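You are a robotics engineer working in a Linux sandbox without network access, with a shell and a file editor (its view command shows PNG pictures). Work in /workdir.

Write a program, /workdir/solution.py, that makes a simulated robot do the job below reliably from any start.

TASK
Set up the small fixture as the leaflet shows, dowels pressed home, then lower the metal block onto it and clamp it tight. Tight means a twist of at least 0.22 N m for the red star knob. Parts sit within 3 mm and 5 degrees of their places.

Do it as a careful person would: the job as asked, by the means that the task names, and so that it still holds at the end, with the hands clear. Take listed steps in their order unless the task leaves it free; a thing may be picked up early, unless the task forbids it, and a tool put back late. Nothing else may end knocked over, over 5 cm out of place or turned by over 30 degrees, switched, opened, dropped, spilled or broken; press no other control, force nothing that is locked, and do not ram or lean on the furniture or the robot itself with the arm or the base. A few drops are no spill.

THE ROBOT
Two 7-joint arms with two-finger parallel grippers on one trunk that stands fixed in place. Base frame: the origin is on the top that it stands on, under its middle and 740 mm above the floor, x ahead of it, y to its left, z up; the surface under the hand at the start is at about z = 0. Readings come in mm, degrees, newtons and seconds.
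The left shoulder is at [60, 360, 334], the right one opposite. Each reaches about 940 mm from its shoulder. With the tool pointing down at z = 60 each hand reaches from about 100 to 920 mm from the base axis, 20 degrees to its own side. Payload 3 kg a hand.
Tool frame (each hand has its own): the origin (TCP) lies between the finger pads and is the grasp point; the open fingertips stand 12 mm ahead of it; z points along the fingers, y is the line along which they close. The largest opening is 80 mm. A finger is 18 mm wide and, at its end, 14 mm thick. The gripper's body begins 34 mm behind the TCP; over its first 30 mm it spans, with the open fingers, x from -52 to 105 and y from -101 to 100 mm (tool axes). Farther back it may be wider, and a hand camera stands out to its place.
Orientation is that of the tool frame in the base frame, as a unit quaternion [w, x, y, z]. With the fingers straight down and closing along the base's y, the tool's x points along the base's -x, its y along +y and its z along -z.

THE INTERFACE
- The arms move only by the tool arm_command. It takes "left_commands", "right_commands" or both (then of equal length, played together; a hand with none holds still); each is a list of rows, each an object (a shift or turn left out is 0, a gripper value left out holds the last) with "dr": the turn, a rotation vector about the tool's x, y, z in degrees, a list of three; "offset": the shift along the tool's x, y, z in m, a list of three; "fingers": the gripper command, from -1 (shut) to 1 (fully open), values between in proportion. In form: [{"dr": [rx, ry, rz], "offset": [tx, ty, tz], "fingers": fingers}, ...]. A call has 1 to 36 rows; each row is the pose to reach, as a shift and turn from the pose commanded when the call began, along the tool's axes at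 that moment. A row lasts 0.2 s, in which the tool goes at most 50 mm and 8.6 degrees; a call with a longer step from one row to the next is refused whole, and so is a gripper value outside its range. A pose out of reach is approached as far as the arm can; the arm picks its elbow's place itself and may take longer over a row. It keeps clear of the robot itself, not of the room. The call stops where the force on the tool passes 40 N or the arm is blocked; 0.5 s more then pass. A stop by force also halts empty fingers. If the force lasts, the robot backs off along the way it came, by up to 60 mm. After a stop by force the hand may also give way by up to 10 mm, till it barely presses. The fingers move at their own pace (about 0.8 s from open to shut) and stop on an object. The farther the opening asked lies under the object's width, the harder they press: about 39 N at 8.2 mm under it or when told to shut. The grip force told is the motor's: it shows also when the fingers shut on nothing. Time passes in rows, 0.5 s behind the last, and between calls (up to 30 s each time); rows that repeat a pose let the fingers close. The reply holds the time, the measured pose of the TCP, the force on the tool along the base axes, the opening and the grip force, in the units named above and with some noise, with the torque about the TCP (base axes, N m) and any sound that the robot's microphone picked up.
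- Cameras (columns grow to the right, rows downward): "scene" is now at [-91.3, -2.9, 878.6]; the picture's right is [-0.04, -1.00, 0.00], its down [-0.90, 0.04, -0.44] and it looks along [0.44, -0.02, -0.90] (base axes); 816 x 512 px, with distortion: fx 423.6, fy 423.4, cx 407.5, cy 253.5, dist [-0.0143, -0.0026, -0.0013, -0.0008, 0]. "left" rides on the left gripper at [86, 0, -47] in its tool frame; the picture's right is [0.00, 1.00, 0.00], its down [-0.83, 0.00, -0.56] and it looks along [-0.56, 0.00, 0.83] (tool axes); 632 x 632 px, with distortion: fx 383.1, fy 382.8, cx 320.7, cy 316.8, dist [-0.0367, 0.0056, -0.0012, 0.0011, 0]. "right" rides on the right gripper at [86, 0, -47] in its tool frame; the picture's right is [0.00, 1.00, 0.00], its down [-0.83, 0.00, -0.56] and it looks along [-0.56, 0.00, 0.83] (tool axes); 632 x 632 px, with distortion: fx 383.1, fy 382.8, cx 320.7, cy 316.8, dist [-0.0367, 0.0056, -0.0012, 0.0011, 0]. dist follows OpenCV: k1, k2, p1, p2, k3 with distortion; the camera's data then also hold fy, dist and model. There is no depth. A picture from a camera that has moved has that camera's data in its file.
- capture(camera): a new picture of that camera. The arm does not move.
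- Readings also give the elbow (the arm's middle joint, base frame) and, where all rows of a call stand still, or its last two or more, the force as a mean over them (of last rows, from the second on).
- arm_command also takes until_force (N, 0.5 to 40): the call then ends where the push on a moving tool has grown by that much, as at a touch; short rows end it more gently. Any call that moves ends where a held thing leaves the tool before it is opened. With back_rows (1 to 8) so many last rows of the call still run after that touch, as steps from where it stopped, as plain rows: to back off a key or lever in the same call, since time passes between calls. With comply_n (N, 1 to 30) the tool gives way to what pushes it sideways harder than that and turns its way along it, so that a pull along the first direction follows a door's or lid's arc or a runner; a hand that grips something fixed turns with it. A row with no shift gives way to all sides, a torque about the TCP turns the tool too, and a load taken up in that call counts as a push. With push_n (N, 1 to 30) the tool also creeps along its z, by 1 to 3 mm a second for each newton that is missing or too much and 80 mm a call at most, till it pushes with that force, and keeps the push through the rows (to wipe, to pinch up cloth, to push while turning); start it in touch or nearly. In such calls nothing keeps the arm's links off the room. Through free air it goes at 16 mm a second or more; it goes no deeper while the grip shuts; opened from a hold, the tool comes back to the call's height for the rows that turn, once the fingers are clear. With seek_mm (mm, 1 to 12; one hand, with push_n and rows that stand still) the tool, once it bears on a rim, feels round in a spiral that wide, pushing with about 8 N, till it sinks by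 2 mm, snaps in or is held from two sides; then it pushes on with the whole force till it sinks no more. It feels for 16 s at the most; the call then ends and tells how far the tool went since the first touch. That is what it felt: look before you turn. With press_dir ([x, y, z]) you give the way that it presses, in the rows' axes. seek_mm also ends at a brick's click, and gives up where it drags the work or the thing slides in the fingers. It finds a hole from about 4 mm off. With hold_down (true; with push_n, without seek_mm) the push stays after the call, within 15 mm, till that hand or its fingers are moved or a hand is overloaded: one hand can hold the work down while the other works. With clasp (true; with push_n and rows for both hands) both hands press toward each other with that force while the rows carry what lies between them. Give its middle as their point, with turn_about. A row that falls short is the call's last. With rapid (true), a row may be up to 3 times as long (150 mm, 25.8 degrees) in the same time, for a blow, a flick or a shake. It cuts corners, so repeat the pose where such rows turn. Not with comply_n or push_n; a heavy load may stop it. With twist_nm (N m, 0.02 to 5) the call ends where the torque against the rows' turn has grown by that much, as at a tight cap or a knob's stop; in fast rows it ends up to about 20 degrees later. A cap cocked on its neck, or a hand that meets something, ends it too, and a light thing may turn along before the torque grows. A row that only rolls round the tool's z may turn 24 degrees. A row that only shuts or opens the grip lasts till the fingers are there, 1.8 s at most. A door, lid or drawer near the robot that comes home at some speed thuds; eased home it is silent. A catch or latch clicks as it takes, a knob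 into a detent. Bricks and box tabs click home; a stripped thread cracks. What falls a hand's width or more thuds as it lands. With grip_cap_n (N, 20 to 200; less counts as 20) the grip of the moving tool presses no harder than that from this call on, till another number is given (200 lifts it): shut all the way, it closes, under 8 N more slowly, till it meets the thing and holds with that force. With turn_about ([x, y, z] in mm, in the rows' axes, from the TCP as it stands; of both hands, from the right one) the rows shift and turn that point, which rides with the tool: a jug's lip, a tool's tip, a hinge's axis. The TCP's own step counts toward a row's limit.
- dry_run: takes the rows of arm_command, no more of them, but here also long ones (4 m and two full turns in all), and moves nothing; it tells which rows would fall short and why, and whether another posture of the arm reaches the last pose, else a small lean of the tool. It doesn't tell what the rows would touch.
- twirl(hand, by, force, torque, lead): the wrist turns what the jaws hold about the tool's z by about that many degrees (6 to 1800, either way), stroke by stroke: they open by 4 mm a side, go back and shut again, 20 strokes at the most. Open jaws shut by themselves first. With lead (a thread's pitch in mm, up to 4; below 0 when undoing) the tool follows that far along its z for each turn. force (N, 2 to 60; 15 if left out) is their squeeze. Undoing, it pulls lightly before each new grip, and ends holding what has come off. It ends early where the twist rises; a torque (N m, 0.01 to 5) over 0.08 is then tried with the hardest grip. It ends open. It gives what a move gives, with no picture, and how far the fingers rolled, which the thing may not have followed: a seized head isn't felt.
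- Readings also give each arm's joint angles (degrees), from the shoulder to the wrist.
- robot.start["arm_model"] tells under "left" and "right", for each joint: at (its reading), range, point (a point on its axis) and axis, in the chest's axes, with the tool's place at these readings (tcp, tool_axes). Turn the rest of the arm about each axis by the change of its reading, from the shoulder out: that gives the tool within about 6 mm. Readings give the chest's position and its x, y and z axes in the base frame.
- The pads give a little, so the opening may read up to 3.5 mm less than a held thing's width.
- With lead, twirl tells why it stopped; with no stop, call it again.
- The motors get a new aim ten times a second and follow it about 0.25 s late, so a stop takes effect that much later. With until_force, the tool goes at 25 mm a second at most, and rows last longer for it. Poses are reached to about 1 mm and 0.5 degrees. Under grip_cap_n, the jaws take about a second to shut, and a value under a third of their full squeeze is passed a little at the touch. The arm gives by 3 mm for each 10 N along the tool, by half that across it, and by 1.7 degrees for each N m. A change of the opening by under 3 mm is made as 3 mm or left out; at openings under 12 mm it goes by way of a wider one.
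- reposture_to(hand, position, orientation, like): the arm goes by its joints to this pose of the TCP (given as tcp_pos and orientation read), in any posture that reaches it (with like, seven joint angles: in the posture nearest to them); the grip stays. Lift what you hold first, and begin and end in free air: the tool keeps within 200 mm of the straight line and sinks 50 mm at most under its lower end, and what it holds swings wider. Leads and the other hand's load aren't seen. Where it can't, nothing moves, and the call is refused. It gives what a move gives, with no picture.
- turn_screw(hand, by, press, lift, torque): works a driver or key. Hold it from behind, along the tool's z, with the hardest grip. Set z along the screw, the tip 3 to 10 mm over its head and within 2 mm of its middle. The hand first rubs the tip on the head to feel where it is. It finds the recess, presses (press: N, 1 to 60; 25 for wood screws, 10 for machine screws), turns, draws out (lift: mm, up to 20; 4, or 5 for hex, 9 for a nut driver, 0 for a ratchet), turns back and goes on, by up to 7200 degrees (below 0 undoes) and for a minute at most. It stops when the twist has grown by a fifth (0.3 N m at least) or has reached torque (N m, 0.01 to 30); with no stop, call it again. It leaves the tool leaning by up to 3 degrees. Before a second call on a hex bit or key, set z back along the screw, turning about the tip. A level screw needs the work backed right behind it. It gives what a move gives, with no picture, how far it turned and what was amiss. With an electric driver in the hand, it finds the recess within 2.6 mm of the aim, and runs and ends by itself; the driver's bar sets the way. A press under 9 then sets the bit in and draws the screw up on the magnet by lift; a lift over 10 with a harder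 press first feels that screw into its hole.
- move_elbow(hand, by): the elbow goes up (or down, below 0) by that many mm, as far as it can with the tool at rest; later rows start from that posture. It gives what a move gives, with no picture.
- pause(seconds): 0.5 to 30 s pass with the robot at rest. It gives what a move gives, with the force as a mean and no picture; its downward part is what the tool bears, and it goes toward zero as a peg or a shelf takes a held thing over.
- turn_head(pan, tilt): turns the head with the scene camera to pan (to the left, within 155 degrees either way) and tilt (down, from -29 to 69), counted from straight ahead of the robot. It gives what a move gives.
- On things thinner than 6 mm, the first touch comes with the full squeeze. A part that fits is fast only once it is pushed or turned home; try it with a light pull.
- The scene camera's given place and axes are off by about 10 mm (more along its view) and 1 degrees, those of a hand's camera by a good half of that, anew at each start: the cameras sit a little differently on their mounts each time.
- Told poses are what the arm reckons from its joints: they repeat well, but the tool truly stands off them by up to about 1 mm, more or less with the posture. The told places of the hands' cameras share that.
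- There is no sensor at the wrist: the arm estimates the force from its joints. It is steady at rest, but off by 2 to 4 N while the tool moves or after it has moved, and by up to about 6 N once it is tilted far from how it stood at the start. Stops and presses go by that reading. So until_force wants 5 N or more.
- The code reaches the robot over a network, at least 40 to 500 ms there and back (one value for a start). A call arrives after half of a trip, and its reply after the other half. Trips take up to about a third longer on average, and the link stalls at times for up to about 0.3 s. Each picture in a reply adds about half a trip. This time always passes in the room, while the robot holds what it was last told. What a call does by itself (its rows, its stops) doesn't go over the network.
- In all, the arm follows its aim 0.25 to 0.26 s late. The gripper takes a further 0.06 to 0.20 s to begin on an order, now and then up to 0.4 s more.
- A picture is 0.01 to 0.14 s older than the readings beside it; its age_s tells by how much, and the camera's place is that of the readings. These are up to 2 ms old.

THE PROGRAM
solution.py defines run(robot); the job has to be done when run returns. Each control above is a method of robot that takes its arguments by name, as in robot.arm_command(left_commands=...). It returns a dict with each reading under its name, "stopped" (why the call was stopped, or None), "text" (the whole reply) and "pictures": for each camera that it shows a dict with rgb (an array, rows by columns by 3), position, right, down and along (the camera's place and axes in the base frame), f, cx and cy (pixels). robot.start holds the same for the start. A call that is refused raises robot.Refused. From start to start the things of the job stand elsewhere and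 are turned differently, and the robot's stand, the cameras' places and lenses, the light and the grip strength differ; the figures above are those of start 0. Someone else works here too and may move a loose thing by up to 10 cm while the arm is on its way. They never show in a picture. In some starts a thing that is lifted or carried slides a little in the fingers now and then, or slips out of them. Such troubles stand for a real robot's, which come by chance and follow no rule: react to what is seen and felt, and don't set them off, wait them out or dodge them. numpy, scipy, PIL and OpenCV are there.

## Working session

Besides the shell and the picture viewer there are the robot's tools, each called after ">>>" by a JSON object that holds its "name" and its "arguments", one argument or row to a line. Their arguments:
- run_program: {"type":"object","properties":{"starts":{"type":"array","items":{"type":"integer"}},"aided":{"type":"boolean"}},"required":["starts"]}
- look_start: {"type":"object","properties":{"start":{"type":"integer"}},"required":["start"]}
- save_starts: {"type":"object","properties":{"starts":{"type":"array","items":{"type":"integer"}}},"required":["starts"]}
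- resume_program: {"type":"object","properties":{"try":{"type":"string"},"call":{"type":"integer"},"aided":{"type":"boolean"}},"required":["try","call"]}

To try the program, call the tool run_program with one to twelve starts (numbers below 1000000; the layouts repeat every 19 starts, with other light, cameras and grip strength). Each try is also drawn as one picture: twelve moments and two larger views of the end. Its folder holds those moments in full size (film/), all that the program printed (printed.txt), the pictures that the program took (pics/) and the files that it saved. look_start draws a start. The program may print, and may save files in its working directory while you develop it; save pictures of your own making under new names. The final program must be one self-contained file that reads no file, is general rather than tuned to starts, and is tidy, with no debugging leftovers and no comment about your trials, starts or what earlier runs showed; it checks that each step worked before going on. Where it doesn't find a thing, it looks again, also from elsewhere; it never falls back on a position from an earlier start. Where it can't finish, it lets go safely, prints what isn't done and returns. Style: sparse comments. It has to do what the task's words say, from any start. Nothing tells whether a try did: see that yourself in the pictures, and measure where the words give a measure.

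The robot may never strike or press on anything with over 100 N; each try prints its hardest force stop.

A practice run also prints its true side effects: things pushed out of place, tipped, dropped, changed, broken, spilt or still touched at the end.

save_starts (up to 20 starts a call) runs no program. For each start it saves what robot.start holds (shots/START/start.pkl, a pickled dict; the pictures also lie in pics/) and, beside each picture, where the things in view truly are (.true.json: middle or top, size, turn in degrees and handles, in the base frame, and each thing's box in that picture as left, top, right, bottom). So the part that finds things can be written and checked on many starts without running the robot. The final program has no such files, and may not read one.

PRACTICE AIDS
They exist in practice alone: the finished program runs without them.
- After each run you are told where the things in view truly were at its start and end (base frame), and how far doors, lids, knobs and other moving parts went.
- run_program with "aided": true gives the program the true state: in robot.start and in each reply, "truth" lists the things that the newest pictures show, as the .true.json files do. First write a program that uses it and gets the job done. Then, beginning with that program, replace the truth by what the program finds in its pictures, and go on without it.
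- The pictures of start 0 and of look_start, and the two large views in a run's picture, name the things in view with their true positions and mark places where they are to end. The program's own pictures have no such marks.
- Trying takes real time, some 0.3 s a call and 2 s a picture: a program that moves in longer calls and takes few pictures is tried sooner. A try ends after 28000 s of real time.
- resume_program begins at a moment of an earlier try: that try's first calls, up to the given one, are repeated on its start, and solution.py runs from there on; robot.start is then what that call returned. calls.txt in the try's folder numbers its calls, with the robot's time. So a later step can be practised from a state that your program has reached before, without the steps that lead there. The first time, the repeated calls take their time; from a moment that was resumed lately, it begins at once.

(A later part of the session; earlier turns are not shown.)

```bash
cd /workdir && cat src/6_job.py
```

```text
# ---------------------------------------------------------------- the job

STEPS = {"plate": "laying the plate on its pins", "thin": "pressing the thin dowel home", "thick": "pressing the thick dowel home",
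         "block": "lowering the block", "strap": "laying the strap on", "knob": "tightening the knob"}
# How far over its seat a part first meets the fixture, how far over it it may be let go, and the push to get it there.
ENTRIES = {"plate": (PIN_TOP - POST_TOP, 3, 10), "thin": (DOWEL_START, 4, 8), "thick": (DOWEL_START, 4, 8),
           "block": (14, 3, 13), "strap": (STUD_TOP - BLOCK_TOP, 3, 10), "knob": (STUD_TOP - STRAP_TOP, 12, 10)}
TWIST = 0.22
SEARCH_SPOTS = ((330, -330), (330, 330), (200, 0), (520, -430), (520, 430), (450, 0), (250, -520), (250, 520))


class Workplace:
    """Knows where things are, and moves the arms among them."""

    def __init__(self, robot):
        self.robot = robot
        self.arms = [Arm(robot, side) for side in ("left", "right")]
        self.things = {}
        self.members = alone("fixture")
        self.scene_shift = np.zeros(3)
        self.overview, self.mat_end = None, 700
        self.fallen, self.lost_at = set(), {}

    def known(self, arm, *without):
        """The poses of all things, the fixture's as this arm reckons it."""
        fixture = self.things.get("fixture") if arm.fixture is None else arm.fixture
        poses = {**self.things, **{name: fixture @ seat for name, seat in self.members.items() if fixture is not None}}
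        return {name: T for name, T in poses.items() if name not in (*without, arm.held)}

    def room(self, arm, *without):
        other, = (other for other in self.arms if other is not arm)
        return Room(arm, self.known(arm, *without), placed(other.home, PALM), self.mat_end)

    def free_way(self, arm, goal):
        return next((path for path in self.room(arm).routes(goal, arm.opening, arm.load()) if arm.can_follow(path)), None)

    def move(self, arm, goal):
        """Goes to a pose. An arm that is wound up so that it finds no way first takes a plain posture."""
        arm.raise_elbow()
        path = self.free_way(arm, goal)
        if path is None and any(map(arm.unwind, self.room(arm).escapes(arm.opening, arm.load()))):
            path = self.free_way(arm, goal)
        if path is None:
            raise Trouble(f"the {arm.side} arm finds no way")
        if not arm.follow(path, settle=2):
            raise Trouble(f"the {arm.side} arm was stopped on its way: {arm.stopped}")

    def park(self, arm):
        if norm(arm.pose[:3, 3] - arm.home[:3, 3]) > 10:
            try:
                self.move(arm, arm.home)
            except Trouble:
                arm.follow([raised(arm.pose, max(0, 380 - arm.pose[2, 3]))], until_force=15)
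                self.move(arm, arm.home)
            arm.raise_elbow()
            if np.abs(arm.off_plain(arm.home)).max() > 15:
                arm.unwind(arm.home)

    def make_way(self, arm):
        for other in self.arms:
            if other is not arm:
                self.park(other)

    def travel(self, arm, goal):
        self.make_way(arm)
        self.move(arm, goal)

    def go_to_best(self, poses, opening, least, arms=None, without=(), costs=0):
        """Takes the arm that suits best to the easiest of the poses."""
        options = []
        for arm in arms or self.arms:
            strain = self.room(arm, *without).strain(poses, opening, (0, 30), least) + costs
            options += [(cost, arm, T) for cost, T in zip(strain, poses) if np.isfinite(cost)]
        for _, arm, T in sorted(options, key=lambda option: option[0])[:40]:
            self.make_way(arm)
            if not arm.can_follow(self.room(arm).route(arm.pose, T, opening)):
                self.park(arm)
                if not arm.can_follow(self.room(arm).route(arm.pose, T, opening)):
                    continue
            arm.set_opening(opening)
            self.travel(arm, T)
            return arm
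        raise Trouble("no hand can get there")

    def look_at(self, target, marks=(), pitches=(30, 15, 45, 0), yaws=range(0, 360, 30), span=210, arms=None, without=()):
        """A hand's picture of a point, from a side where nothing hides the marks."""
        poses = [looking(target, yaw, pitch, span) for pitch in pitches for yaw in yaws]
        boxes = boxes_of(self.known(self.arms[0], *without))
        marks = np.vstack([target, *marks])
        costs = [20 * hidden((T @ CAMERA)[:3, 3], marks, boxes, 2).mean() + k // len(yaws) / 2 for k, T in enumerate(poses)]
        arm = self.go_to_best(poses, 80, 15, arms, costs=np.array(costs))
        return arm, arm.view()

    def notice(self, view, again):
        """Searches a view for the loose things: where they were, if `again`, and then everywhere."""
        finder = Finder(view)
        if "fixture" in self.things:
            finder.explain(boxes_of({name: self.things["fixture"] @ seat for name, seat in self.members.items()}))
        loose = [name for name in FACES if name not in self.things or again and name not in self.members]
        loose = [name for name in loose if name == "fixture" or name not in self.members]
        for name in [name for name in loose if name in self.things]:
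            T = finder.find(name, around(self.things[name], 22))
            if T is not None:
                loose.remove(name)
                finder.explain(boxes_of({name: T}))
        if not again:
            finder.explain(boxes_of(self.things))
        missed = []
        for name in loose:
            T = finder.find(name)
            if T is None:
                missed.append(name)
            else:
                self.things[name] = T
                finder.explain(boxes_of({name: T}))
        return missed

    def scene(self):
        view = View(self.robot.capture(camera="scene")["pictures"]["scene"])
        view.pose = shifted(view.pose, self.scene_shift)
        return view

    def survey(self):
        for arm in self.arms:
            self.park(arm)
        view = self.scene()
        missed, self.mat_end = self.notice(view, True), Finder(view).mat_end()
        self.overview = view, dict(self.things), [B for arm in self.arms for B in arm.body()]
        return missed

    def shows_near(self, name, spot):
        """Looks down on the mat around a spot with a hand's camera. Tells whether the part was found."""
        self.things.pop(name, None)
        try:
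            _, view = self.look_at((*spot, 0), span=380)
        except Trouble:
            return False
        return name not in self.notice(view, False)

    def search(self, name):
        if not any(self.shows_near(name, spot) for spot in SEARCH_SPOTS):
            raise Trouble(f"the {name} is nowhere to be seen")

    def calibrate(self, arm):
        """Finds the fixture as this arm reckons it, and how the arm's camera sits."""
        views, guess = [], self.things["fixture"]
        boxes = boxes_of(self.known(arm, "fixture"))
        for yaw, pitch, span in ((0, 30, 280), (45, 15, 280), (-90, 0, 260), (-135, 15, 280), (-45, 10, 260), (-180, 30, 280)):
            try:
                _, view = self.look_at(apply(guess, (31, 0, 10)), (), (pitch,), [heading(guess) + yaw * arm.outward], span, [arm],
                                       ["fixture"])
            except Trouble:
                continue
            for depth in (0, 12, -12, 24, -24):
                view.pose = view.told @ pose((0, 0, depth))
                T = Finder(view).find("fixture", around(guess @ pose((31, 0, 0)), 60))
                if T is not None:
                    T, fits = fit([view], alone("fixture"), T, [20, 20, 20, 1, 1, 3], boxes, (14, 8, 5, 3, 2))
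                    if fits > 0.7:
                        views.append((view, T))
                        break
            if len(views) == 4:
                break
        if len(views) < 3:
            raise Trouble("the fixture is not seen well")
        fixture, mount, misfit = calibrate(views, lying("fixture", *views[0][1][:2, 3], heading(views[0][1])), boxes)
        if misfit > 0.6:
            raise Trouble("the pictures of the fixture disagree")
        arm.fixture, arm.mount = fixture, mount
        shift = np.r_[fixture[:2, 3] - guess[:2, 3], 0]
        self.scene_shift += shift
        self.things = {**{name: shifted(T, shift) for name, T in self.things.items()}, "fixture": fixture}

    def refresh(self, arm, view, *without):
        """Corrects the poses of the loose things that a hand's picture shows."""
        for name, T in self.known(arm, *self.members, *without).items():
            if norm(T[:3, 3] - view.eye) < (600 if name == "leaflet" else 380):
                T, fits = refit(view, name, T, boxes_of(self.known(arm, name)), 7)
                if fits > 0.65:
                    self.things[name] = T

    def inspect(self, name):
        """Finds a part with a hand's camera, with the way round that it lies."""
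        if name in self.survey() and name not in self.things:
            self.search(name)
        for attempt in range(4):
            T = self.things[name]
            marks = apply(T, corners(SHAPES[name].half))
            if name == "block":
                yaws = [heading(T) + side + turn for side in (0, 180) for turn in (0, 20, -20, 35, -35)]
                arm, view = self.look_at(T[:3, 3], marks, (0, -12, 8, -24), yaws, 230, without=[name])
            else:
                arm, view = self.look_at(T[:3, 3], marks, without=[name])
            finder = Finder(view)
            finder.explain(boxes_of({member: arm.fixture @ seat for member, seat in self.members.items()}))
            found = finder.find(name, around(T, 25))
            if found is None:
                finder.explain(boxes_of(self.known(arm, name, *self.members)))
                found = finder.find(name, around(T, 130))
                if found is not None:
                    self.things[name] = found
                    continue
            if found is None:
                if name in self.survey() or attempt:
                    self.search(name)
                continue
            seen = finder.dowel_name(found) if name in DOWELS else name
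            if seen != name and seen not in self.members:
                self.things[name], self.things[seen] = self.things.get(seen), lying(seen, *found[:2, 3], heading(found))
                if self.things[name] is None:
                    self.search(name)
                continue
            self.things[name] = {"block": finder.facing_front, "knob": finder.on_lobe}.get(name, np.array)(found)
            self.refresh(arm, view, name)
            return
        raise Trouble(f"the {name} is not seen well")

    def hunt(self, name, spot, seeds):
        """Looks at a spot from three sides for a part in any attitude. Gives the likeliest pose and the share that fits."""
        half, views = SHAPES[name].half, []
        self.things[name] = pose(spot + (0, 0, half.max() - 10)) @ FACE_FRAMES["+" + "xyz"[half.argmax()]]
        for side in (0, 120, 240):
            with contextlib.suppress(Trouble):
                arm, view = self.look_at(spot + (0, 0, 8), (), (0, 15, -12, 30), range(side - 40, side + 41, 20),
                                         200 + 1.3 * half.max(), without=[name])
                view.pose = self.things["fixture"] @ inv(arm.fixture) @ view.pose
                views.append(view)
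        del self.things[name]
        things = {**self.things, **{member: self.things["fixture"] @ seat for member, seat in self.members.items()}}
        seeds = [T for T in seeds if norm(T[:2, 3] - spot[:2]) < 60]
        return Hunt(views, name, spot, things).find(seeds) if len(views) > 1 else (None, 0)

    def likely_spots(self, name):
        """Where a fallen part may be: where it shows on the mat, where the scene has changed, and on the fixture."""
        before, stood, arms = self.overview
        last = self.things.get(name)
        if name not in self.survey():
            yield self.things[name][:3, 3]
        after, stand, arms_now = self.overview
        known = [B for things in (stood, stand) for other, T in things.items() for B in boxes_of({other: T}) if other != "fixture"]
        fixture, size = self.things["fixture"], 2.7 * np.sqrt(np.sort(SHAPES[name].half)[1:].prod())
        if last is not None and last[2, 3] > 45:
            yield last[:3, 3]
        if name in self.lost_at and self.shows_near(name, self.lost_at[name]):
            yield self.things[name][:3, 3]
        found = changes(before, after, known + arms + arms_now, boxes_of(self.known(self.arms[0], name)))
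        for spot, _ in sorted(found, key=lambda pair: abs(np.log(pair[1] / size)) + norm(pair[0] - fixture[:3, 3]) / 300)[:3]:
            yield spot
        if last is not None:
            yield last[:3, 3]
        yield from apply(fixture, [(65, 35, 10), (65, -35, 10), (130, 0, 10), (0, 0, 10)])
        with contextlib.suppress(Trouble):
            self.search(name)
            yield self.things[name][:3, 3]

    def locate(self, name):
        """Finds a part that has fallen. A dowel mirrors the mat, so a weak match counts if the next spot has none better."""
        seeds = [self.things["fixture"] @ raised(SEATS[name], 3)] + [T for other, T in self.things.items() if other == name]
        overview, tried, found = self.overview, [], []
        for spot in self.likely_spots(name):
            if all(norm(spot - other) > 15 for other in tried):
                tried.append(spot)
                found.append(self.hunt(name, spot, seeds))
                T, share = max(found, key=lambda pair: pair[1])
                if share > (0.38 if len(found) == 2 and name in DOWELS else 0.5):
                    self.things[name] = T
                    self.overview = self.overview[0], dict(self.things), self.overview[2]
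                    return T
        self.overview = overview
        raise Trouble(f"the {name} is nowhere to be seen")


class Job(Workplace):
    """Handles the parts."""

    def fittings(self, name):
        """The ways to hold a part so that it can be fitted: cost, arm, grasp, width and seat."""
        found = []
        for arm in self.arms:
            room = self.room(arm, name)
            for grasp, width, cost in grasps(name):
                strain = room.strain([arm.fixture @ seat @ grasp for seat in seats(name)], width + 8, (0, 30, 60, 90))
                found += [(cost + strain[k], arm, grasp, width, seats(name)[k])
                          for k in strain.argsort()[:3] if np.isfinite(strain[k])]
        return found

    def picks(self, name, poses, ways):
        """Pairs poses of a part with ways to hold it, cheapest first."""
        found = []
        for arm in self.arms:
            pairs = [(way, T) for way in ways if way[1] is arm for T in poses]
            for width in {way[3] for way, _ in pairs}:
                some = [(way, T) for way, T in pairs if way[3] == width]
< truncated lines 294-433 >
...r None."""
        (poses, costs), options = zip(*contacts), []
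        for arm in self.arms:
            strain, room = np.array(costs), self.room(arm, name)
            for t in np.linspace(0, 1, 6):
                left = np.flatnonzero(np.isfinite(strain))
                if len(left):
                    strain[left] = np.maximum(strain[left], np.array(costs)[left] + room.strain([shifted(poses[k], way * t) for k in left], 0, swing=True))
            options += [(cost, arm, P) for cost, P in zip(strain, poses) if np.isfinite(cost)]
        for _, arm, P in sorted(options, key=lambda option: option[0])[:8]:
            self.make_way(arm)
            if arm.can_follow(self.room(arm).route(arm.pose, raised(P, 25), 0), [P, shifted(P, way)]):
                return arm, P
        return None

    def drag(self, name):
        """Moves a part that no hand can grip into the open: pushed from behind, or else under the fingertips."""
        T = self.things[name]
        for contacts, ways in zip((pushes, presses), itertools.tee(self.tows(name))):
            for way in ways:
                if found := self.hand_for_tow(name, way, contacts(name, T, way)):
                    arm, P = found
                    arm.set_opening(0)
                    arm.tried.append(P)
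                    self.travel(arm, raised(P, 25))
                    if contacts is presses:
                        arm.follow([raised(P, -4)], 2, until_force=6)
                        arm.follow([arm.pose] * 6 + [shifted(arm.pose, way)], 4, push_n=12, press_dir=(-P[2, :3]).tolist())
                    elif arm.follow([P], 3, until_force=8):
                        arm.follow([shifted(P, way * (1 + PUSH_GAP / norm(way)))], 4, until_force=20)
                    arm.follow([shifted(arm.pose, 40 * Z - 3 * way / norm(way))], 8)
                    self.things[name] = shifted(T, way)
                    return
        raise Trouble(f"the {name} lies where no hand can get at it")

    def pick(self, arm, name, T, grasp, width):
        """Goes down over a part, looking again on the way, and lifts it."""
        others, model = boxes_of(self.known(arm, name)), whole(name) if name in self.fallen else name
        arm.set_opening(width + JAW_SLACK)
        arm.tried.append(T @ grasp)
        self.travel(arm, raised(T @ grasp, 50))
        if not self.room(arm, name).arm_is_clear(arm.joint_points() - 50 * Z, 57):
            raise Trouble(f"the {arm.side} forearm has no room")
        seen, fits = refit(arm.view(), model, T, others)
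        if fits < 0.25:
            raise Trouble(f"the {name} is no longer where it was")
        T = seen
        if not (arm.follow([raised(T @ grasp, 22)], 10, until_force=10) and arm.follow([raised(T @ grasp, 5)], 4, until_force=10)
                and arm.follow([T @ grasp], 3, until_force=10)):
            raise Trouble(f"the fingers met something beside the {name}")
        seen, fits = refit(arm.view(), model, T, others, 1.5)
        if fits < 0.15:
            raise Trouble(f"the {name} is not between the fingers")
        arm.set_opening(0)
        if arm.opening < width - 12 or np.abs(arm.opening + 1 - 2 * SHAPES[name].half).min() > 3:
            arm.set_opening(width + JAW_SLACK)
            raise Trouble(f"the {name} was not gripped well")
        arm.held, arm.grip, arm.gripped = name, self.between_pads(inv(arm.pose) @ T, inv(grasp)), arm.opening
        if not arm.follow([raised(arm.pose, 25)], 8, settle=2):
            raise Trouble(f"the {name} was not lifted")

    @staticmethod
    def between_pads(grip, planned):
        """A part's pose in the hand, as the closing jaws leave it."""
        off = untwist(grip @ inv(planned))
        return twist(off * (1, 0, 1, 0, 1, 0)) @ planned

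    def put_down(self, arm, goal):
        """Sets the held part down on the table, in the attitude that it was to have with the tool at the goal."""
        name, place = arm.held, goal @ arm.grip
        self.travel(arm, raised(goal, 25))
        if name in self.fallen and self.find_grip(arm, arm.view()):
            corrected = place @ inv(arm.grip)
            if hand_fits(corrected, arm.opening, []):
                goal = corrected
        arm.follow([raised(goal, 12), raised(goal, -3)], 2, until_force=8)
        if not arm.holds():
            raise Trouble(f"the {name} slipped out")
        self.things[name] = arm.pose @ arm.grip
        self.let_go(arm)

    def let_go(self, arm):
        arm.set_opening(arm.opening + 10)
        arm.held = None
        arm.follow([raised(arm.pose, 45)], 8)

    def find_grip(self, arm, view):
        """Measures how the part sits in the fingers. Tells whether it was seen."""
        name = arm.held
        spread = [1, 1, 1, 0.3, 2, 0.3] if name in ROUND else [4, 1.5, 4, 0.5, 5, 0.5]
        members, part, fits = alone(whole(name) if name in self.fallen else name), None, 0
        for slide in (0, -3, 3, -7, 7):
            for side, tilt in itertools.product((0, -2.5, 2.5), (0, -5, 5, -10, 10, -16, 16)) if fits < 0.8 else ():
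                start = arm.pose @ pose(CAMERA[:3, 1] * slide + (0, side, 0), pitch=tilt) @ arm.grip
                T, share = fit([view], members, start, spread, (), (9, 6, 3, 2, 1.5), arm.pose)
                if share - abs(tilt) / 300 > fits + 0.02:
                    part, fits = T, share - abs(tilt) / 300
        print("watch", round(fits, 2))
        if fits > 0.35:
            arm.grip = inv(arm.pose) @ part
        return fits > 0.35

    def watch(self, arm):
        """Measures, in one picture, how the part sits in the fingers and where the fixture is."""
        view = arm.view()
        if not (arm.holds() and self.find_grip(arm, view)):
            raise Trouble(f"the {arm.held} does not sit in the fingers")
        return self.fixture_in(arm, view, placed(arm.pose, arm.load()))

    def fixture_in(self, arm, view, boxes):
        boxes = boxes + boxes_of(self.known(arm, *self.members))
        fixture, fits = fit([view], self.members, arm.fixture, [2, 2, 1, 0.15, 0.15, 0.5], boxes)
        return fixture if fits > 0.5 else arm.fixture

    def lower(self, arm, seat):
        """Lowers the held part to its seat. Where it bears on a rim, it looks again, and then feels for the way in."""
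        name = arm.held
        entry, slack, force = ENTRIES[name]
        self.travel(arm, raised(arm.fixture @ seat, entry + 25) @ inv(arm.grip))
        for feels in (0, 2, 2):
            goal = self.watch(arm) @ seat @ inv(arm.grip)
            if all(arm.follow([raised(goal, entry + height)], 5, settle=2, until_force=12) for height in (12, 6, 3)):
                for feel in range(feels + 1):
                    if feel:
                        arm.command([{}] * 3, push_n=8, seek_mm=4, press_dir=(-arm.pose[2, :3]).tolist())
                        goal[:2, 3] = arm.pose[:2, 3]
                    arm.follow([raised(goal, -2 * (name not in DOWELS))], 1.5, until_force=force)
                    short = arm.pose[2, 3] - goal[2, 3]
                    print("short", round(short, 1))
                    if arm.holds() and short < slack:
                        return raised(seat, short if name in ROUND else 0)
            if not arm.holds():
                raise Trouble(f"the {name} slipped out")
            arm.follow([raised(arm.pose, goal[2, 3] + entry + 25 - arm.pose[2, 3])], 5, settle=2)
        raise Trouble(f"the {name} does not go home")

    def measure(self, arm, name, seat):
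        """How far a part is off a seat, along the fixture's axes, by the hand's picture. None if it is not there."""
        view = arm.view()
        fixture = self.fixture_in(arm, view, boxes_of({name: arm.fixture @ seat}))
        T, fits = max((fit([view], alone(name), fixture @ raised(seat, lift), [2, 2, 4, 1, 1, 1], boxes_of(self.known(arm, name)))
                       for lift in (0, -3, 3)), key=lambda found: round(found[1], 1))
        T = inv(fixture) @ T
        print("check", name, T[:3, 3] - seat[:3, 3], round(angle_between(T[:3, 2], seat[:3, 2]), 1), round(fits, 2))
        return T[:3, 3] - seat[:3, 3] if fits > 0.4 and angle_between(T[:3, 2], seat[:3, 2]) < 4 else None

    def confirm(self, arm, name, seat, slack=3):
        for again in (False, True):
            if again:
                arm, _ = self.look_at(apply(arm.fixture, seat[:3, 3]), pitches=(15, 0, 30), without=[name])
            off = self.measure(arm, name, seat)
            if off is not None and norm(off[:2]) < 2.5 and abs(off[2]) < slack:
                return
        raise Trouble(f"the {name} is not at its place")

    def go_over(self, point, opening, name):
        """Sets a hand upright 25 mm over a point of the fixture. Gives the arm and the tool's pose at that point."""
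        poses = [tool(apply(self.things["fixture"], point + (0, 0, 25)), yaw) for yaw in range(0, 360, 30)]
        arm = self.go_to_best(poses, opening, 10, without=[name])
        return arm, tool(apply(arm.fixture, point), heading(arm.pose))

    def press(self, name):
        """Presses a dowel home with the shut fingertips, giving way to what pushes them sideways."""
        arm, goal = self.go_over(SEATS[name][:3, 3] + (0, 0, 14 + tip_depth(0)), 0, name)
        arm.follow([raised(goal, 13)], 4, settle=3)
        rest = arm.force
        arm.follow([raised(goal, 5)], 1.5, settle=3)
        for _ in range(16):
            push, short = arm.force - rest, arm.pose[2, 3] - goal[2, 3]
            if arm.stopped or short < -3 or short < 1.5 and push[2] > 24:
                break
            arm.follow([shifted(arm.pose, (*0.13 * push[:2], -6 if push[2] > 34 else -1.2))], 3, settle=3)
        short = arm.pose[2, 3] - goal[2, 3]
        arm.follow([raised(arm.pose, 40)], 8)
        if short < -3:
            self.things[name] = arm.fixture @ self.members.pop(name)
            raise Trouble(f"the {name} is not in its hole")
        if short > 1.5:
            raise Trouble(f"the {name} is not pressed home")

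    def tighten(self):
        """Runs the knob down the stud until it takes the twist. The fingertips stay well over the strap."""
        arm, over = self.go_over(SEATS["knob"][:3, 3] + (0, 0, 15), 58, "knob")
        goal = raised(over, -7)
        if self.measure(arm, "knob", raised(SEATS["knob"], 5)) is None or not arm.follow([goal], 4, until_force=12):
            raise Trouble("the knob is not on the stud")
        for _ in range(10):
            self.centre(arm, goal)
            arm.read(self.robot.twirl(hand=arm.side, by=720, force=20, torque=TWIST, lead=1.25))
            # The reading is rough, so the twist has to pass its mark amply, and twice.
            if arm.stopped and all(self.turn_on(arm, goal, share * TWIST) > 1.6 * TWIST for share in (2, 3)):
                arm.follow([raised(arm.pose, 45)], 8)
                return self.confirm(arm, "knob", SEATS["knob"])
        raise Trouble("the knob does not get tight")

    @staticmethod
    def centre(arm, goal):
        """Opens the jaws and sets them evenly round the knob."""
        arm.set_opening(58)
        for _ in range(2):
            arm.follow([goal])

    def turn_on(self, arm, goal, limit):
        """Turns the knob in small steps, till the twist is at the limit or the pads have ridden over a lobe. Gives its peak."""
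        self.centre(arm, goal)
        arm.read(self.robot.pause(seconds=1))
        rest, twists, peak = arm.moment[2], [0, 0], 0
        arm.set_opening(0)
        while len(twists) < 30 and peak < limit and not arm.stopped:
            arm.command([{"dr": [0, 0, 2]}] * 4)
            twists.append(arm.moment[2] - rest)
            peak = max(peak, np.median(twists[-3:]))
        print("twists", round(rest * 100), np.round(np.array(twists[2:]) * 100))
        self.centre(arm, goal)
        return peak

    def mount(self, name):
        if name in self.fallen:
            self.set_right(name)
        if name not in self.members:
            arm, seat = self.bring(name)
            seat = self.lower(arm, seat)
            self.let_go(arm)
            self.confirm(arm, name, seat, 7 if name in ROUND else 3)
            self.members[name] = SEATS[name]
            del self.things[name]
        if name in DOWELS:
            self.press(name)
        elif name == "knob":
            self.tighten()

    def recover(self, name):
        """Frees the hands after a step that went wrong. The part may then lie anyhow."""
        if name not in self.members:
            self.fallen.add(name)
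        for arm in self.arms:
            arm.read(self.robot.pause(seconds=0.5))
            if arm.held and not arm.holds():
                self.lost_at[arm.held], arm.held = arm.pose[:2, 3], None
            if arm.pose[2, 3] < 250:
                arm.follow([raised(arm.pose, 30 if arm.held else 60)], 8)
            if arm.held:
                self.put_down(arm, self.things[arm.held] @ inv(arm.grip))

    def prepare(self):
        """Finds the fixture with the head's camera, and then exactly with each hand's."""
        for arm in self.arms:
            arm.follow([raised(arm.pose, arm.home[2, 3] - arm.pose[2, 3])])
        self.survey()
        for pan, tilt in ((0, 62), (0, 52), (12, 66), (-12, 66)):
            if not {"fixture", "leaflet"} <= self.things.keys():
                self.robot.turn_head(pan=pan, tilt=tilt)
                self.survey()
        if "fixture" not in self.things:
            raise Trouble("the fixture is nowhere to be seen")
        for arm in self.arms:
            self.calibrate(arm)

    def persist(self, step, remedy, tries):
        """Repeats a step until it works, with a remedy after each failure."""
        for attempt in range(tries):
            try:
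                if attempt:
                    remedy()
                return step()
            except (Trouble, self.robot.Refused) as trouble:
                print("Trouble:", trouble)
        raise Trouble("giving up")

    def stand_down(self):
        """Sets down what a hand still holds, and takes both hands clear."""
        for arm in self.arms:
            if arm.holds():
                with contextlib.suppress(Trouble, self.robot.Refused):
                    self.put_down(arm, self.things[arm.held] @ inv(arm.grip))
            with contextlib.suppress(Trouble, self.robot.Refused):
                if arm.held:
                    arm.follow([raised(arm.pose, 10 - arm.pose[2, 3])], 4, until_force=8)
                    self.let_go(arm)
                self.park(arm)

    def work(self):
        to_do = list(STEPS)
        with contextlib.suppress(Trouble):
            self.persist(self.prepare, self.things.clear, 3)
            for name in STEPS:
                self.persist(lambda: self.mount(name), lambda: self.recover(name), 10)
                to_do.remove(name)
        self.stand_down()
        print("Not done: " + ", ".join(STEPS[name] for name in to_do) if to_do else "Done: the block is clamped.")


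def run(robot):
    Job(robot).work()
```

```bash
cd /workdir && sed -n 290,436p src/6_job.py
```

```text
        for arm in self.arms:
            pairs = [(way, T) for way in ways if way[1] is arm for T in poses]
            for width in {way[3] for way, _ in pairs}:
                some = [(way, T) for way, T in pairs if way[3] == width]
                strain = self.room(arm, name).strain([T @ way[2] for way, T in some], width + JAW_SLACK, swing=ways[0][4] is None)
                found += [(way[0] + cost, T, *way[1:]) for (way, T), cost in zip(some, strain) if np.isfinite(cost)]
        return sorted(found, key=lambda pick: pick[0])

    def way_to(self, arm, T, width):
        self.make_way(arm)
        arm.raise_elbow()
        return self.room(arm).route(arm.pose, raised(T, 50), width + JAW_SLACK) + [T]

    def holds(self, name, T, ways, tries=12):
        """The picks of a part at T that the robot says it can go for, cheapest first."""
        asked = dict.fromkeys(self.arms, 0)
        for pick in self.picks(name, alike(name, T), ways):
            _, place, arm, grasp, width, _ = pick
            asked[arm] += 1
            if asked[arm] <= tries and arm.can_follow(self.way_to(arm, place @ grasp, width)):
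                yield pick

    def can_carry(self, arm, name, grasp, width, T, goal, over, rise=np.inf, plain=False):
        """Whether the arm can go for the part and take it from T to the goal, rising no more than so much on the way."""
        load = placed(inv(grasp), SHAPES[name].boxes)
        start, end = raised(T @ grasp, 25), raised(goal @ grasp, over)
        on = self.room(arm, name).route(start, end, width, load) + [goal @ grasp]
        return (max(P[2, 3] for P in on) < max(start[2, 3], end[2, 3]) + rise and (not plain or arm.chain.solve(on)[1].min() > 2)
                and arm.can_follow(self.way_to(arm, T @ grasp, width), on))

    def bring(self, name):
        """Picks a part up, first moving it to where it can be taken the right way if need be. Gives arm and seat."""
        ways = self.fittings(name)
        for _ in range(4):
            self.inspect(name)
            for _, T, arm, grasp, width, seat in self.holds(name, self.things[name], ways):
                if self.can_carry(arm, name, grasp, width, T, arm.fixture @ seat, ENTRIES[name][0] + 25, plain=True):
                    self.pick(arm, name, T, grasp, width)
                    return arm, seat
            for arm in self.arms:
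                self.park(arm)
            if not self.carry_off(name, self.shifts(name, ways)):
                self.drag(name)
        raise Trouble(f"the {name} cannot be taken the right way")

    def rough_ways(self, name):
        T = self.things[name]
        found = rough_grasps(name) if lies_right(name, T) else list(any_grasps(name, T, []))[::15]
        return [(cost, arm, grasp, width, None) for grasp, width, cost in found for arm in self.arms]

    def free_spots(self, name, start):
        """Open places on the mat, the best first."""
        points = self.room(self.arms[0], name).points[:, :2]
        radius, rated = norm(SHAPES[name].half), []
        for spot in itertools.product(range(160, 540, 40), range(-440, 441, 40)):
            clear = norm(points - spot, axis=1).min() - radius
            if clear > 20:
                rated.append((norm(start - spot) / 100 + 6 * max(0, 1 - clear / 100), spot))
        return [spot for _, spot in sorted(rated)]

    def carry_off(self, name, moves):
        """Makes the first of the moves that the arm can make, if possible one that stays low. Tells whether it did."""
        low, any_height = itertools.tee(itertools.islice(moves, 60))
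        for some, rise in ((itertools.islice(low, 30), 45), (any_height, np.inf)):
            for arm, grasp, width, T, goal in some:
                if self.can_carry(arm, name, grasp, width, T, goal, 25, rise):
                    self.pick(arm, name, T, grasp, width)
                    self.put_down(arm, goal @ grasp)
                    return True
        return False

    def shifts(self, name, ways):
        """Moves that set a part down where it can be taken in one of the ways; the awkward ones come last."""
        holds = list(itertools.islice(self.holds(name, self.things[name], self.rough_ways(name)), 5))
        ways, awkward = sorted(ways, key=lambda way: way[0])[:10], []
        for spot in self.free_spots(name, self.things[name][:2, 3])[:40:2] if holds else ():
            onward = self.picks(name, [moved(self.things[name], spot, turn) for turn in range(0, 360, 30)], ways)
            for (cost, place, *_), (_, T, arm, grasp, width, _) in itertools.product(onward[:3], holds):
                for strain, goal, *_ in self.picks(name, alike(name, place), [(0, arm, grasp, width, None)])[:1]:
                    if cost + strain < ways[0][0] + 5.5:
                        yield arm, grasp, width, T, goal
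                    else:
                        awkward.append((cost + strain, (arm, grasp, width, T, goal)))
        yield from (move for _, move in sorted(awkward, key=lambda pair: pair[0]))

    def turns(self, name):
        """Moves that set a fallen part down on the open mat, as near to its right attitude as one grasp allows."""
        T = self.things[name]
        spots, onward = self.free_spots(name, T[:2, 3])[:50:5], {}
        for grasp, width, rest in turnings(name, T, near(self.room(self.arms[0], name).points, T[:3, 3], 150)):
            side = tuple(rest[2, :3].round())
            for _, _, arm, *_ in self.holds(name, T, [(0, arm, grasp, width, None) for arm in self.arms]):
                if side not in onward:
                    onward[side] = self.further_turns(name, rest)
                goals = [moved(rest, spot, turn) for spot in spots for turn in range(0, 360, 30)]
                found = self.picks(name, goals, [(0, arm, grasp, width, None)])
                later = {id(goal): cost for cost, goal, *_ in self.picks(name, [pick[1] for pick in found], onward[side])[::-1]}
                found.sort(key=lambda pick: pick[0] + later.get(id(pick[1]), 20) + norm(pick[1][:3, 3] - T[:3, 3]) / 100)
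                for _, goal, *_ in found[:4]:
                    yield arm, grasp, width, T, goal

    def further_turns(self, name, T):
        """The ways to hold a part that stands at T with which it can be turned nearer to its right attitude."""
        left = turns_left(name, T[2, :3])
        return [(0, arm, grasp, width, None) for grasp, width, rest in (turnings(name, T, []) if left else ())
                if turns_left(name, rest[2, :3]) < left for arm in self.arms][:8]

    def is_seated(self, name, T):
        off = inv(self.things["fixture"] @ SEATS[name]) @ T
        upright = abs(off[2, 2]) if QUARTER_TURNS[name][2] == QUARTER_TURNS[name][3] else off[2, 2]
        return (norm(off[:2, 3]) < 2.5 and -3 < off[2, 3] < (13 if name in ROUND else 2) and upright > np.cos(np.radians(5))
                and (name in ROUND or angle_between(off[:3, 0], X) < 4))

    def set_right(self, name):
        """Turns a fallen part until it lies on the mat as it should, unless it has fallen into its place."""
        for _ in range(6):
            T = self.locate(name)
            if self.is_seated(name, T):
                self.members[name] = SEATS[name]
                del self.things[name]
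            if name in self.members or lies_right(name, T):
                return self.fallen.remove(name)
            helpful, any_turn = itertools.tee(self.turns(name))
            helpful = itertools.takewhile(lambda move: turns_left(name, move[4][2, :3]) < max(1, turns_left(name, T[2, :3])), helpful)
            if not (self.carry_off(name, helpful) or self.carry_off(name, any_turn)):
                self.drag(name)
        raise Trouble(f"the {name} cannot be set right")

    def tows(self, name):
        """Straight tows that take a part through free space to where a hand can grip it, the easiest first."""
        T, room, rough, found = self.things[name], self.room(self.arms[0], name), self.rough_ways(name), []
        for bearing in heading(T) + np.arange(0, 360, 30):
            for length in range(10, 260, 10):
                way = pose(yaw=bearing)[:3, 0] * length
                if distance(near(room.points, T[:3, 3] + way, 120), boxes_of({name: raised(shifted(T, way), 4)})) < 2:
                    break
                if length % 30 == 10:
                    found += [(length / 60 + pick[0], way) for pick in self.picks(name, alike(name, shifted(T, way)), rough)[:1]]
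        for _, way in sorted(found, key=lambda tow: tow[0])[:20]:
            if norm(way) > 20 and any(self.holds(name, shifted(T, way), rough, 2)):
                yield way

    def hand_for_tow(self, name, way, contacts):
        """The arm and the pose among the contacts from which the shut hand can best go along the way, or None."""
        (poses, costs), options = zip(*contacts), []
        for arm in self.arms:
            strain, room = np.array(costs), self.room(arm, name)
```

```bash
cd /workdir && cat src/4_arm.py; cat dev/bench.py; cat dev/t37.py; cat dev/mk.sh; ls runs/031_start41/
```

```text
# ---------------------------------------------------------------- arms

CAMERA = pose((86, 0, -47), pitch=-34.2) @ pose(yaw=90)
ROBOT_BOXES = ([post(0, 0, 50, 0, 92), box(-100, 84, -28, 28, 88, 112), box(-50, 18, -18, 18, 112, 400)]
               + [b for y in (360, -360) for b in (box(-100, 80, y - 98, y + 98, 0, 20), post(60, y, 68, 0, 110),
                                                   post(60, y, 58, 110, 240), post(60, y, 90, 240, 420))])


class Chain:
    """The joints of one arm, for many postures at once."""

    def __init__(self, model, chest):
        self.points = np.array(model["point"]) + chest
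        self.axes = np.array(model["axis"]) / norm(model["axis"], axis=1)[:, None]
        self.at = np.array(model["at"])
        self.low, self.high = np.array(model["range"]).T
        self.tip = pose(np.array(model["tcp"]) + chest)
        self.tip[:3, :3] = Rotation.from_matrix(np.array(model["tool_axes"]).T).as_matrix()
        self.shoulder = self.points[1]
        self.hand = np.sign(self.axes[0, 2])

    def forward(self, q):
        """The tool's poses, and the joints' points and axes."""
        R, t = np.tile(np.eye(3), (len(q), 1, 1)), np.zeros((len(q), 3))
        points, axes = [], []
        for j in range(7):
            points.append(R @ self.points[j] + t)
            axes.append(R @ self.axes[j])
            R = R @ Rotation.from_rotvec(np.outer(q[:, j] - self.at[j], self.axes[j]), degrees=True).as_matrix()
            t = points[-1] - R @ self.points[j]
        poses = np.tile(np.eye(4), (len(q), 1, 1))
        poses[:, :3, :3], poses[:, :3, 3] = R, t
        return poses @ self.tip, np.stack(points, 1), np.stack(axes, 1)

    def polar(self, T, wrist=None):
        """A tool pose around the shoulder: radius, bearing, and the heading as far as the wrist is or can be wound."""
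        x, y = T[:2, 3] - self.shoulder[:2]
        bearing = np.degrees(np.arctan2(y, x))
        middle = bearing - self.hand * ((self.low[6] + self.high[6]) / 2 if wrist is None else wrist)
        return np.array([np.hypot(x, y), bearing, middle + wrap(heading(T) - middle)])

    def solve(self, poses):
        """Plain elbow-up postures for the poses, and their play: how far from a joint's end or a straight wrist (-1: none)."""
        poses = np.array(poses)
        _, bearing, yaw = np.array([self.polar(T) for T in poses]).T
        q = np.tile([0.0, 10, 0, 120, 0, 60, 0], (len(poses), 1))
        q[:, 0], q[:, 6] = self.hand * bearing, self.hand * (bearing - yaw)
        # The robot swings its elbow out when it reaches inward.
        swing = 40 * ramp(q[:, 0], -25, 15)
        for _ in range(30):
            reached, points, axes = self.forward(q)
            turn = Rotation.from_matrix(poses[:, :3, :3] @ reached[:, :3, :3].transpose(0, 2, 1)).as_rotvec()
            error = np.c_[(poses - reached)[:, :3, 3] / 300, turn]
            J = np.concatenate([np.cross(axes, reached[:, None, :3, 3] - points) / 300, axes], 2).transpose(0, 2, 1)
            ease = np.radians(0.3 * (np.clip(q, self.low + 25, self.high - 25) - q))
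            ease[:, 2] += np.radians(0.15 * (swing - q[:, 2]))
            pull = np.linalg.solve(J @ J.transpose(0, 2, 1) + 2e-4 * np.eye(6), error[..., None] - J @ ease[..., None])
            step = np.degrees((J.transpose(0, 2, 1) @ pull)[..., 0] + ease)
            q = np.clip(q + step / np.maximum(1, np.abs(step).max(1, keepdims=True) / 20), self.low, self.high)
        play = np.c_[q - self.low, self.high - q, np.maximum(q[:, 5] - 5, 3)].min(1)
        return q, np.where(norm(error, axis=1) < 0.01, play, -1), points

    def sweep(self, a, b, wrist, blend):
        """Poses on the straight way from a to b, bent where it comes too near to the robot's own posts.

        The lean of a fades out, and that of b comes in, over the share `blend` of the way.
        """
        start, end = self.polar(a, wrist), self.polar(b)
        spin, length = end[2] - start[2], norm(b[:3, 3] - a[:3, 3])
        leans = [untwist(inv(tool(T[:3, 3], heading(T))) @ T) for T in (a, b)]
        own, path = self.shoulder[:2], []
        for t in np.linspace(0, 1, int(max(length / 30, abs(spin) / 12, norm(leans[1] - leans[0]) / 8, 15 * (1 - blend))) + 2):
            lean = leans[0] * ramp(t, blend, 0) + leans[1] * ramp(t, 1 - blend, 1)
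            T = tool(a[:3, 3] + (b - a)[:3, 3] * t, start[2] + spin * t) @ twist(lean)
            bends = [(own, min(430, start[0] + (end[0] - start[0]) * t))]
            bends += [(centre, min(radius, norm(a[:2, 3] - centre) + 2 * length * t, norm(b[:2, 3] - centre) + 2 * length * (1 - t)))
                      for centre, radius in ((own, 330), (own * (1, -1), 330), (np.zeros(2), 230))]
            for centre, radius in bends:
                T[:2, 3] += (T[:2, 3] - centre) * max(0, radius / norm(T[:2, 3] - centre) - 1)
            path.append(T)
        return path


class Arm:
    """One arm: its latest readings, its camera's mount, and what it holds."""

    def __init__(self, robot, side):
        self.robot, self.side = robot, side
        self.chain = Chain(robot.start["arm_model"][side], np.array(robot.start["chest position"]))
        self.outward = np.sign(self.chain.shoulder[1])
        self.home = tool(apply(pose((*self.chain.shoulder[:2], 400), 35 * self.outward), (450, 0, 0)), 0)
        self.mount, self.fixture = np.eye(4), None
        self.held, self.grip, self.gripped = None, None, 0
        self.tried = []
        self.read(robot.start)

    def read(self, reply):
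        w, x, y, z = reply[self.side + "_orientation"]
        self.pose = pose(reply[self.side + "_tcp_pos"])
        self.pose[:3, :3] = Rotation.from_quat([x, y, z, w]).as_matrix()
        self.force = np.array(reply[self.side + "_contact_force"])
        self.moment = np.array(reply[self.side + "_moment"])
        self.opening = reply[self.side + "_gripper_width"]
        self.joints = np.array(reply[self.side + "_joint angles"])
        self.stopped, self.text = reply["stopped"], reply["text"]

    def rows(self, poses):
        rows, turn = [], np.zeros(3)
        for T in poses:
            v = untwist(inv(self.pose) @ T)
            long_way = v[3:] * (1 - 360 / (norm(v[3:]) + 1e-9))
            turn = long_way if norm(v[3:]) > 1 and norm(long_way - turn) < norm(v[3:] - turn) else v[3:]
            rows.append({"offset": (v[:3] / 1000).tolist(), "dr": turn.tolist()})
        return rows

    def command(self, rows, **options):
        self.read(self.robot.arm_command(**{self.side + "_commands": rows}, **options))

    def follow(self, path, step=30, turn=7.5, settle=1, **options):
        """Runs through the poses in rows of at most `step` mm. Tells whether nothing stopped it."""
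        poses, last = [], self.pose
        for T in path:
            v = untwist(inv(last) @ T)
            n = int(max(norm(v[:3]) / step, norm(v[3:]) / turn)) + 1
            poses += [last @ twist(v * k / n) for k in range(1, n + 1)]
            last = T
        poses += poses[-1:] * settle
        while poses:
            count = 1
            while count < min(36, len(poses)) and norm(untwist(inv(self.pose) @ poses[count])[3:]) < 150:
                count += 1
            self.command(self.rows(poses[:count]), **options)
            gap = untwist(inv(self.pose) @ poses[count - 1])
            if self.stopped or norm(gap[:3]) > 12 or norm(gap[3:]) > 5:
                return False
            poses = poses[count:]
        return True

    def can_follow(self, *paths):
        """Asks the robot whether it can run through the paths, one after the other."""
        each = 36 // len(paths)
        poses = [path[round(k)] for path in paths for k in np.linspace(len(path) - 1, 0, min(each, len(path)))[::-1]]
        try:
            return "fall short" not in self.robot.dry_run(**{self.side + "_commands": self.rows(poses)})["text"]
        except self.robot.Refused:
            return False

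    def holds(self):
        return bool(self.held) and self.opening > self.gripped - 4

    def load(self):
        return placed(self.grip, SHAPES[self.held].boxes) if self.held else []

    def set_opening(self, opening):
        if abs(opening - self.opening) > 1:
            self.command([{"fingers": float(np.clip(opening / 40 - 1, -1, 1))}] * 2)

    def cover(self):
        return placed(self.pose, PALM[:1] + finger_boxes(self.opening))

    def joint_points(self):
        return self.chain.forward(self.joints[None])[1][0]

    def body(self):
        """Rough boxes around the arm's links."""
        joints = [*self.joint_points()[1::2], self.pose[:3, 3]]
        return [post(x, y, 65, z - 65, z + 65) for a, b in zip(joints, joints[1:]) for x, y, z in np.linspace(a, b, 6)]

    def view(self):
        return View(self.robot.capture(camera=self.side)["pictures"][self.side], self.mount, self.cover())

    def raise_elbow(self):
        """Raises an elbow that has swung far aside."""
        if self.chain.solve([self.pose])[2][0, 3, 2] - self.joint_points()[3, 2] > 40:
            with contextlib.suppress(self.robot.Refused):
                self.read(self.robot.move_elbow(hand=self.side, by=400))

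    def off_plain(self, goal):
        return self.chain.solve([goal])[0][0] - self.joints

    def postures_to(self, goal, step):
        """The joints' way to the plain posture at the goal. The arm keeps the TCP near the straight line while the wrist turns."""
        off = self.off_plain(goal)
        t = np.linspace(0, 1, int(np.abs(off).max() / 20) + 2)[1:, None]
        q, line = self.joints + off * t, self.pose[:3, 3] + (goal - self.pose)[:3, 3] * t ** 0.5
        for _ in range(5 if np.abs(off[:3]).max() < 70 else 0):
            reached, points, axes = self.chain.forward(q)
            J = np.cross(axes, reached[:, None, :3, 3] - points)[:, :4]
            pull = np.linalg.solve(J.transpose(0, 2, 1) @ J + 3e4 * np.eye(3), (line - reached[:, :3, 3])[..., None])
            q[:, :4] += np.degrees(J @ pull)[..., 0]
        q = np.clip([self.joints, *q], self.chain.low, self.chain.high)
        return np.vstack([np.linspace(a, b, int(np.abs(b - a).max() / step) + 2)[1:] for a, b in zip(q, q[1:])])

    def unwind(self, goal):
        """Goes by the joints to the plain posture at the goal, in steps so small that the hand's way is known. Tells whether it could."""
        postures = self.postures_to(goal, 30)
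        for q, T in zip(postures, [*self.chain.forward(postures)[0][:-1], goal]):
            x, y, z, w = Rotation.from_matrix(T[:3, :3]).as_quat().tolist()
            try:
                self.read(self.robot.reposture_to(hand=self.side, position=T[:3, 3].tolist(), orientation=[w, x, y, z], like=q.tolist()))
            except self.robot.Refused:
                return False
            if self.stopped:
                raise Trouble(f"the {self.side} arm was stopped on its way")
        return True
# offline planner benchmark: bench.py srcdir [starts...]
import pickle,glob,re,sys,time,json
import numpy as np
exec(''.join(open(f).read()+'\n' for f in sorted(glob.glob(sys.argv[1]+'/[1-9]_*.py'))))
np.set_printoptions(suppress=True,precision=0,linewidth=200)
NAMES={'pallet plate':'plate','metal block':'block','clamp strap':'strap','thin dowel':'thin','thick dowel':'thick','red star knob':'knob','leaflet':'leaflet','dowel holder':'holder'}
class R:
    class Refused(Exception): pass
    def dry_run(s,**k): return {'text':''}
def layout(s):
    "things as the program saw them in some earlier run"
    best={}
    for f in sorted(glob.glob(f'runs/02*_start{s}/state_plate*')+glob.glob(f'runs/018_start{s}/state_plate*')):
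        st=pickle.load(open(f,'rb'))
        if len(st['things'])>=len(best) and int(f.split('_')[-1][:-3])<70: best=st['things']
    th={}
    for c in ['right','left','scene']:
        for t in json.load(open(f'shots/{s}/pics/000_{c}.true.json'))['things']: th[NAMES.get(t['name'])]=t
    things=dict(best)
    if 'holder' in th: things['fixture']=pose((th['holder']['centre'][0]-90,th['holder']['centre'][1]-220,0))
    for n,t in th.items():
        if n and n!='leaflet': things[n]=lying(n,*t['centre'][:2],t['yaw']+90)
    if 'leaflet' not in things and 'leaflet' in th: things['leaflet']=pose((*th['leaflet']['centre'][:2],0),th['leaflet']['yaw']+90)@pose((-76,0,0))
    return things
def job(s):
    r=R(); r.start=pickle.load(open(f'shots/{s}/start.pkl','rb')); j=Job(r); j.things=layout(s); j.mat_end=j.things['fixture'][0,3]+418
    for a in j.arms: a.fixture=j.things['fixture']; a.pose=a.home; a.joints=a.chain.solve([a.home])[0][0]; a.opening=80
    return j
class Got(Exception): pass
def plan(j,name):
    ways=j.fittings(name); out=[]
    for _ in range(4):
        for c,T,arm,grasp,width,seat in j.holds(name,j.things[name],ways):
            if j.can_carry(arm,name,grasp,width,T,arm.fixture@seat,ENTRIES[name][0]+25,plain=True):
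                q=arm.chain.solve([T@grasp,arm.fixture@seat@grasp])[0]
                return out+[f'{arm.side[0]}{c:.0f}'+(f'(q6 {q[:,5].min():.0f})' if q[:,5].min()<15 else '')]
        got={}
        j.pick=lambda arm,n,T,g,w: got.update(arm=arm,T=T,g=g)
        j.put_down=lambda arm,goal: got.update(goal=goal)
        if j.carry_off(name,j.shifts(name,ways)):
            P=got['goal']@inv(got['g']); out.append(f"shift{got['arm'].side[0]}{norm(P[:2,3]-got['T'][:2,3]):.0f}"); j.things[name]=P
        else:
            j.travel=lambda arm,T: None
            for a in j.arms: a.set_opening=lambda o: None; a.follow=lambda *a,**k: True
            p=j.things[name][:2,3].copy()
            try: j.drag(name); out.append(f'DRAG{norm(j.things[name][:2,3]-p):.0f}')
            except Trouble: return out+['NONE']
    return out+['GIVEUP']
if __name__=='__main__':
    for s in map(int,sys.argv[2:] or range(19)):
        j=job(s); t0=time.time(); line=[]
        for name in ('plate','thin','thick','block','strap','knob'):
            if name in j.things: line.append(name+':'+'>'.join(plan(j,name))); del j.things[name]
            j.members[name]=SEATS[name]
        print(s,' '.join(line),f'{time.time()-t0:.0f}s',flush=True)
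import sys; sys.argv=['x','src']+sys.argv[1:]
src=open('dev/bench.py').read().split("if __name__")[0]; exec(src)
np.set_printoptions(precision=1)
s,name=int(sys.argv[2]),sys.argv[3]
j=job(s)
for n in ('plate','thin','thick','block','strap','knob'):
    if n==name: break
    j.things.pop(n,None); j.members[n]=SEATS[n]
for n,T in j.things.items(): print(n,T[:3,3],round(heading(T)))
T0=j.things[name]
for arm in j.arms:
    room=j.room(arm,name)
    for grasp,width,cost in rough_grasps(name):
        for T in alike(name,T0):
            P=T@grasp; q,play,joints=arm.chain.solve([P,raised(P,60)])
            gaps=[room.gap(raised(P,l),width+JAW_SLACK) for l in (0,30,60)]
            if min(gaps)>-6: print(arm.side,'w',width,'yaw',round(heading(P)),'tilt',round(angle_between(P[:3,2],-Z)),'play',play,'gaps',np.array(gaps),'clear',room.arm_is_clear(joints[0]),room.arm_is_clear(joints[0],57))
#!/bin/bash
cd /workdir; python3 - "$@" <<'PY'
import sys,glob
parts=[open(f).read().rstrip('\n')+'\n' for f in sorted(glob.glob('src/[1-9]_*.py'))+sys.argv[1:]]
open('solution.py','w').write('\n\n'.join(parts))
compile(open('solution.py').read(),'solution.py','exec')
PY
001_s_survey.pkl
002_l_calibrate.pkl
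003_l_calibrate.pkl
004_l_calibrate.pkl
005_l_calibrate.pkl
006_r_calibrate.pkl
007_r_calibrate.pkl
008_r_calibrate.pkl
009_r_calibrate.pkl
010_s_survey.pkl
011_l_inspect.pkl
012_r_pick.pkl
013_r_pick.pkl
014_s_survey.pkl
015_l_hunt.pkl
016_r_hunt.pkl
017_l_hunt.pkl
018_s_survey.pkl
019_l_inspect.pkl
020_r_pick.pkl
021_r_pick.pkl
022_r_watch.pkl
023_r_confirm.pkl
024_s_survey.pkl
025_l_inspect.pkl
026_l_pick.pkl
027_l_pick.pkl
028_s_survey.pkl
029_r_hunt.pkl
030_l_hunt.pkl
031_r_hunt.pkl
032_l_locate.pkl
033_l_hunt.pkl
034_l_hunt.pkl
035_l_hunt.pkl
036_s_survey.pkl
037_l_inspect.pkl
038_l_pick.pkl
039_l_pick.pkl
040_s_survey.pkl
041_l_hunt.pkl
042_l_hunt.pkl
043_l_hunt.pkl
044_s_survey.pkl
045_r_inspect.pkl
046_r_pick.pkl
047_r_pick.pkl
048_r_watch.pkl
049_r_confirm.pkl
050_s_survey.pkl
051_l_inspect.pkl
052_l_pick.pkl
053_l_pick.pkl
054_l_watch.pkl
055_l_confirm.pkl
056_s_survey.pkl
057_r_inspect.pkl
058_r_pick.pkl
059_r_pick.pkl
060_r_watch.pkl
061_r_confirm.pkl
062_s_survey.pkl
063_r_inspect.pkl
064_s_survey.pkl
065_r_inspect.pkl
066_s_survey.pkl
067_r_inspect.pkl
068_s_survey.pkl
069_r_inspect.pkl
070_s_survey.pkl
071_r_hunt.pkl
072_l_hunt.pkl
073_r_hunt.pkl
074_s_survey.pkl
075_r_inspect.pkl
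076_s_survey.pkl
077_r_inspect.pkl
078_s_survey.pkl
079_r_inspect.pkl
080_s_survey.pkl
081_r_inspect.pkl
082_s_survey.pkl
083_r_hunt.pkl
084_l_hunt.pkl
085_r_hunt.pkl
086_s_survey.pkl
087_r_inspect.pkl
088_s_survey.pkl
089_r_inspect.pkl
090_s_survey.pkl
091_r_inspect.pkl
092_s_survey.pkl
093_r_inspect.pkl
094_s_survey.pkl
095_r_hunt.pkl
096_l_hunt.pkl
097_r_hunt.pkl
098_s_survey.pkl
099_r_inspect.pkl
100_s_survey.pkl
101_r_inspect.pkl
102_s_survey.pkl
103_r_inspect.pkl
104_s_survey.pkl
105_r_inspect.pkl
106_s_survey.pkl
107_r_hunt.pkl
108_l_hunt.pkl
109_r_hunt.pkl
110_s_survey.pkl
111_r_inspect.pkl
112_s_survey.pkl
113_r_inspect.pkl
114_s_survey.pkl
115_r_inspect.pkl
116_s_survey.pkl
117_r_inspect.pkl
118_s_survey.pkl
119_r_hunt.pkl
120_l_hunt.pkl
121_r_hunt.pkl
122_s_survey.pkl
123_r_inspect.pkl
124_s_survey.pkl
125_r_inspect.pkl
126_s_survey.pkl
127_r_inspect.pkl
128_s_survey.pkl
129_r_inspect.pkl
130_s_survey.pkl
131_r_hunt.pkl
132_l_hunt.pkl
133_r_hunt.pkl
134_s_survey.pkl
135_r_inspect.pkl
136_s_survey.pkl
137_r_inspect.pkl
138_s_survey.pkl
139_r_inspect.pkl
140_s_survey.pkl
141_r_inspect.pkl
142_s_survey.pkl
143_r_hunt.pkl
144_l_hunt.pkl
145_r_hunt.pkl
146_s_survey.pkl
147_r_inspect.pkl
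148_s_survey.pkl
149_r_inspect.pkl
150_s_survey.pkl
151_r_inspect.pkl
152_s_survey.pkl
153_r_inspect.pkl
154_s_survey.pkl
155_r_hunt.pkl
156_l_hunt.pkl
157_r_hunt.pkl
158_s_survey.pkl
159_r_inspect.pkl
160_s_survey.pkl
161_r_inspect.pkl
162_s_survey.pkl
163_r_inspect.pkl
164_s_survey.pkl
165_r_inspect.pkl
166_s_survey.pkl
167_r_hunt.pkl
168_l_hunt.pkl
169_r_hunt.pkl
170_s_survey.pkl
171_r_inspect.pkl
172_s_survey.pkl
173_r_inspect.pkl
174_s_survey.pkl
175_r_inspect.pkl
176_s_survey.pkl
177_r_inspect.pkl
calls.txt
film
film.png
log.txt
pics
printed.txt
solution.py
state_block_385.st
state_plate_47.st
state_plate_73.st
state_strap_1056.st
state_strap_1225.st
state_strap_1393.st
state_strap_1564.st
state_strap_1731.st
state_strap_1915.st
state_strap_419.st
state_strap_562.st
state_strap_731.st
state_strap_893.st
state_thick_326.st
state_thin_130.st
state_thin_161.st
state_thin_243.st
```

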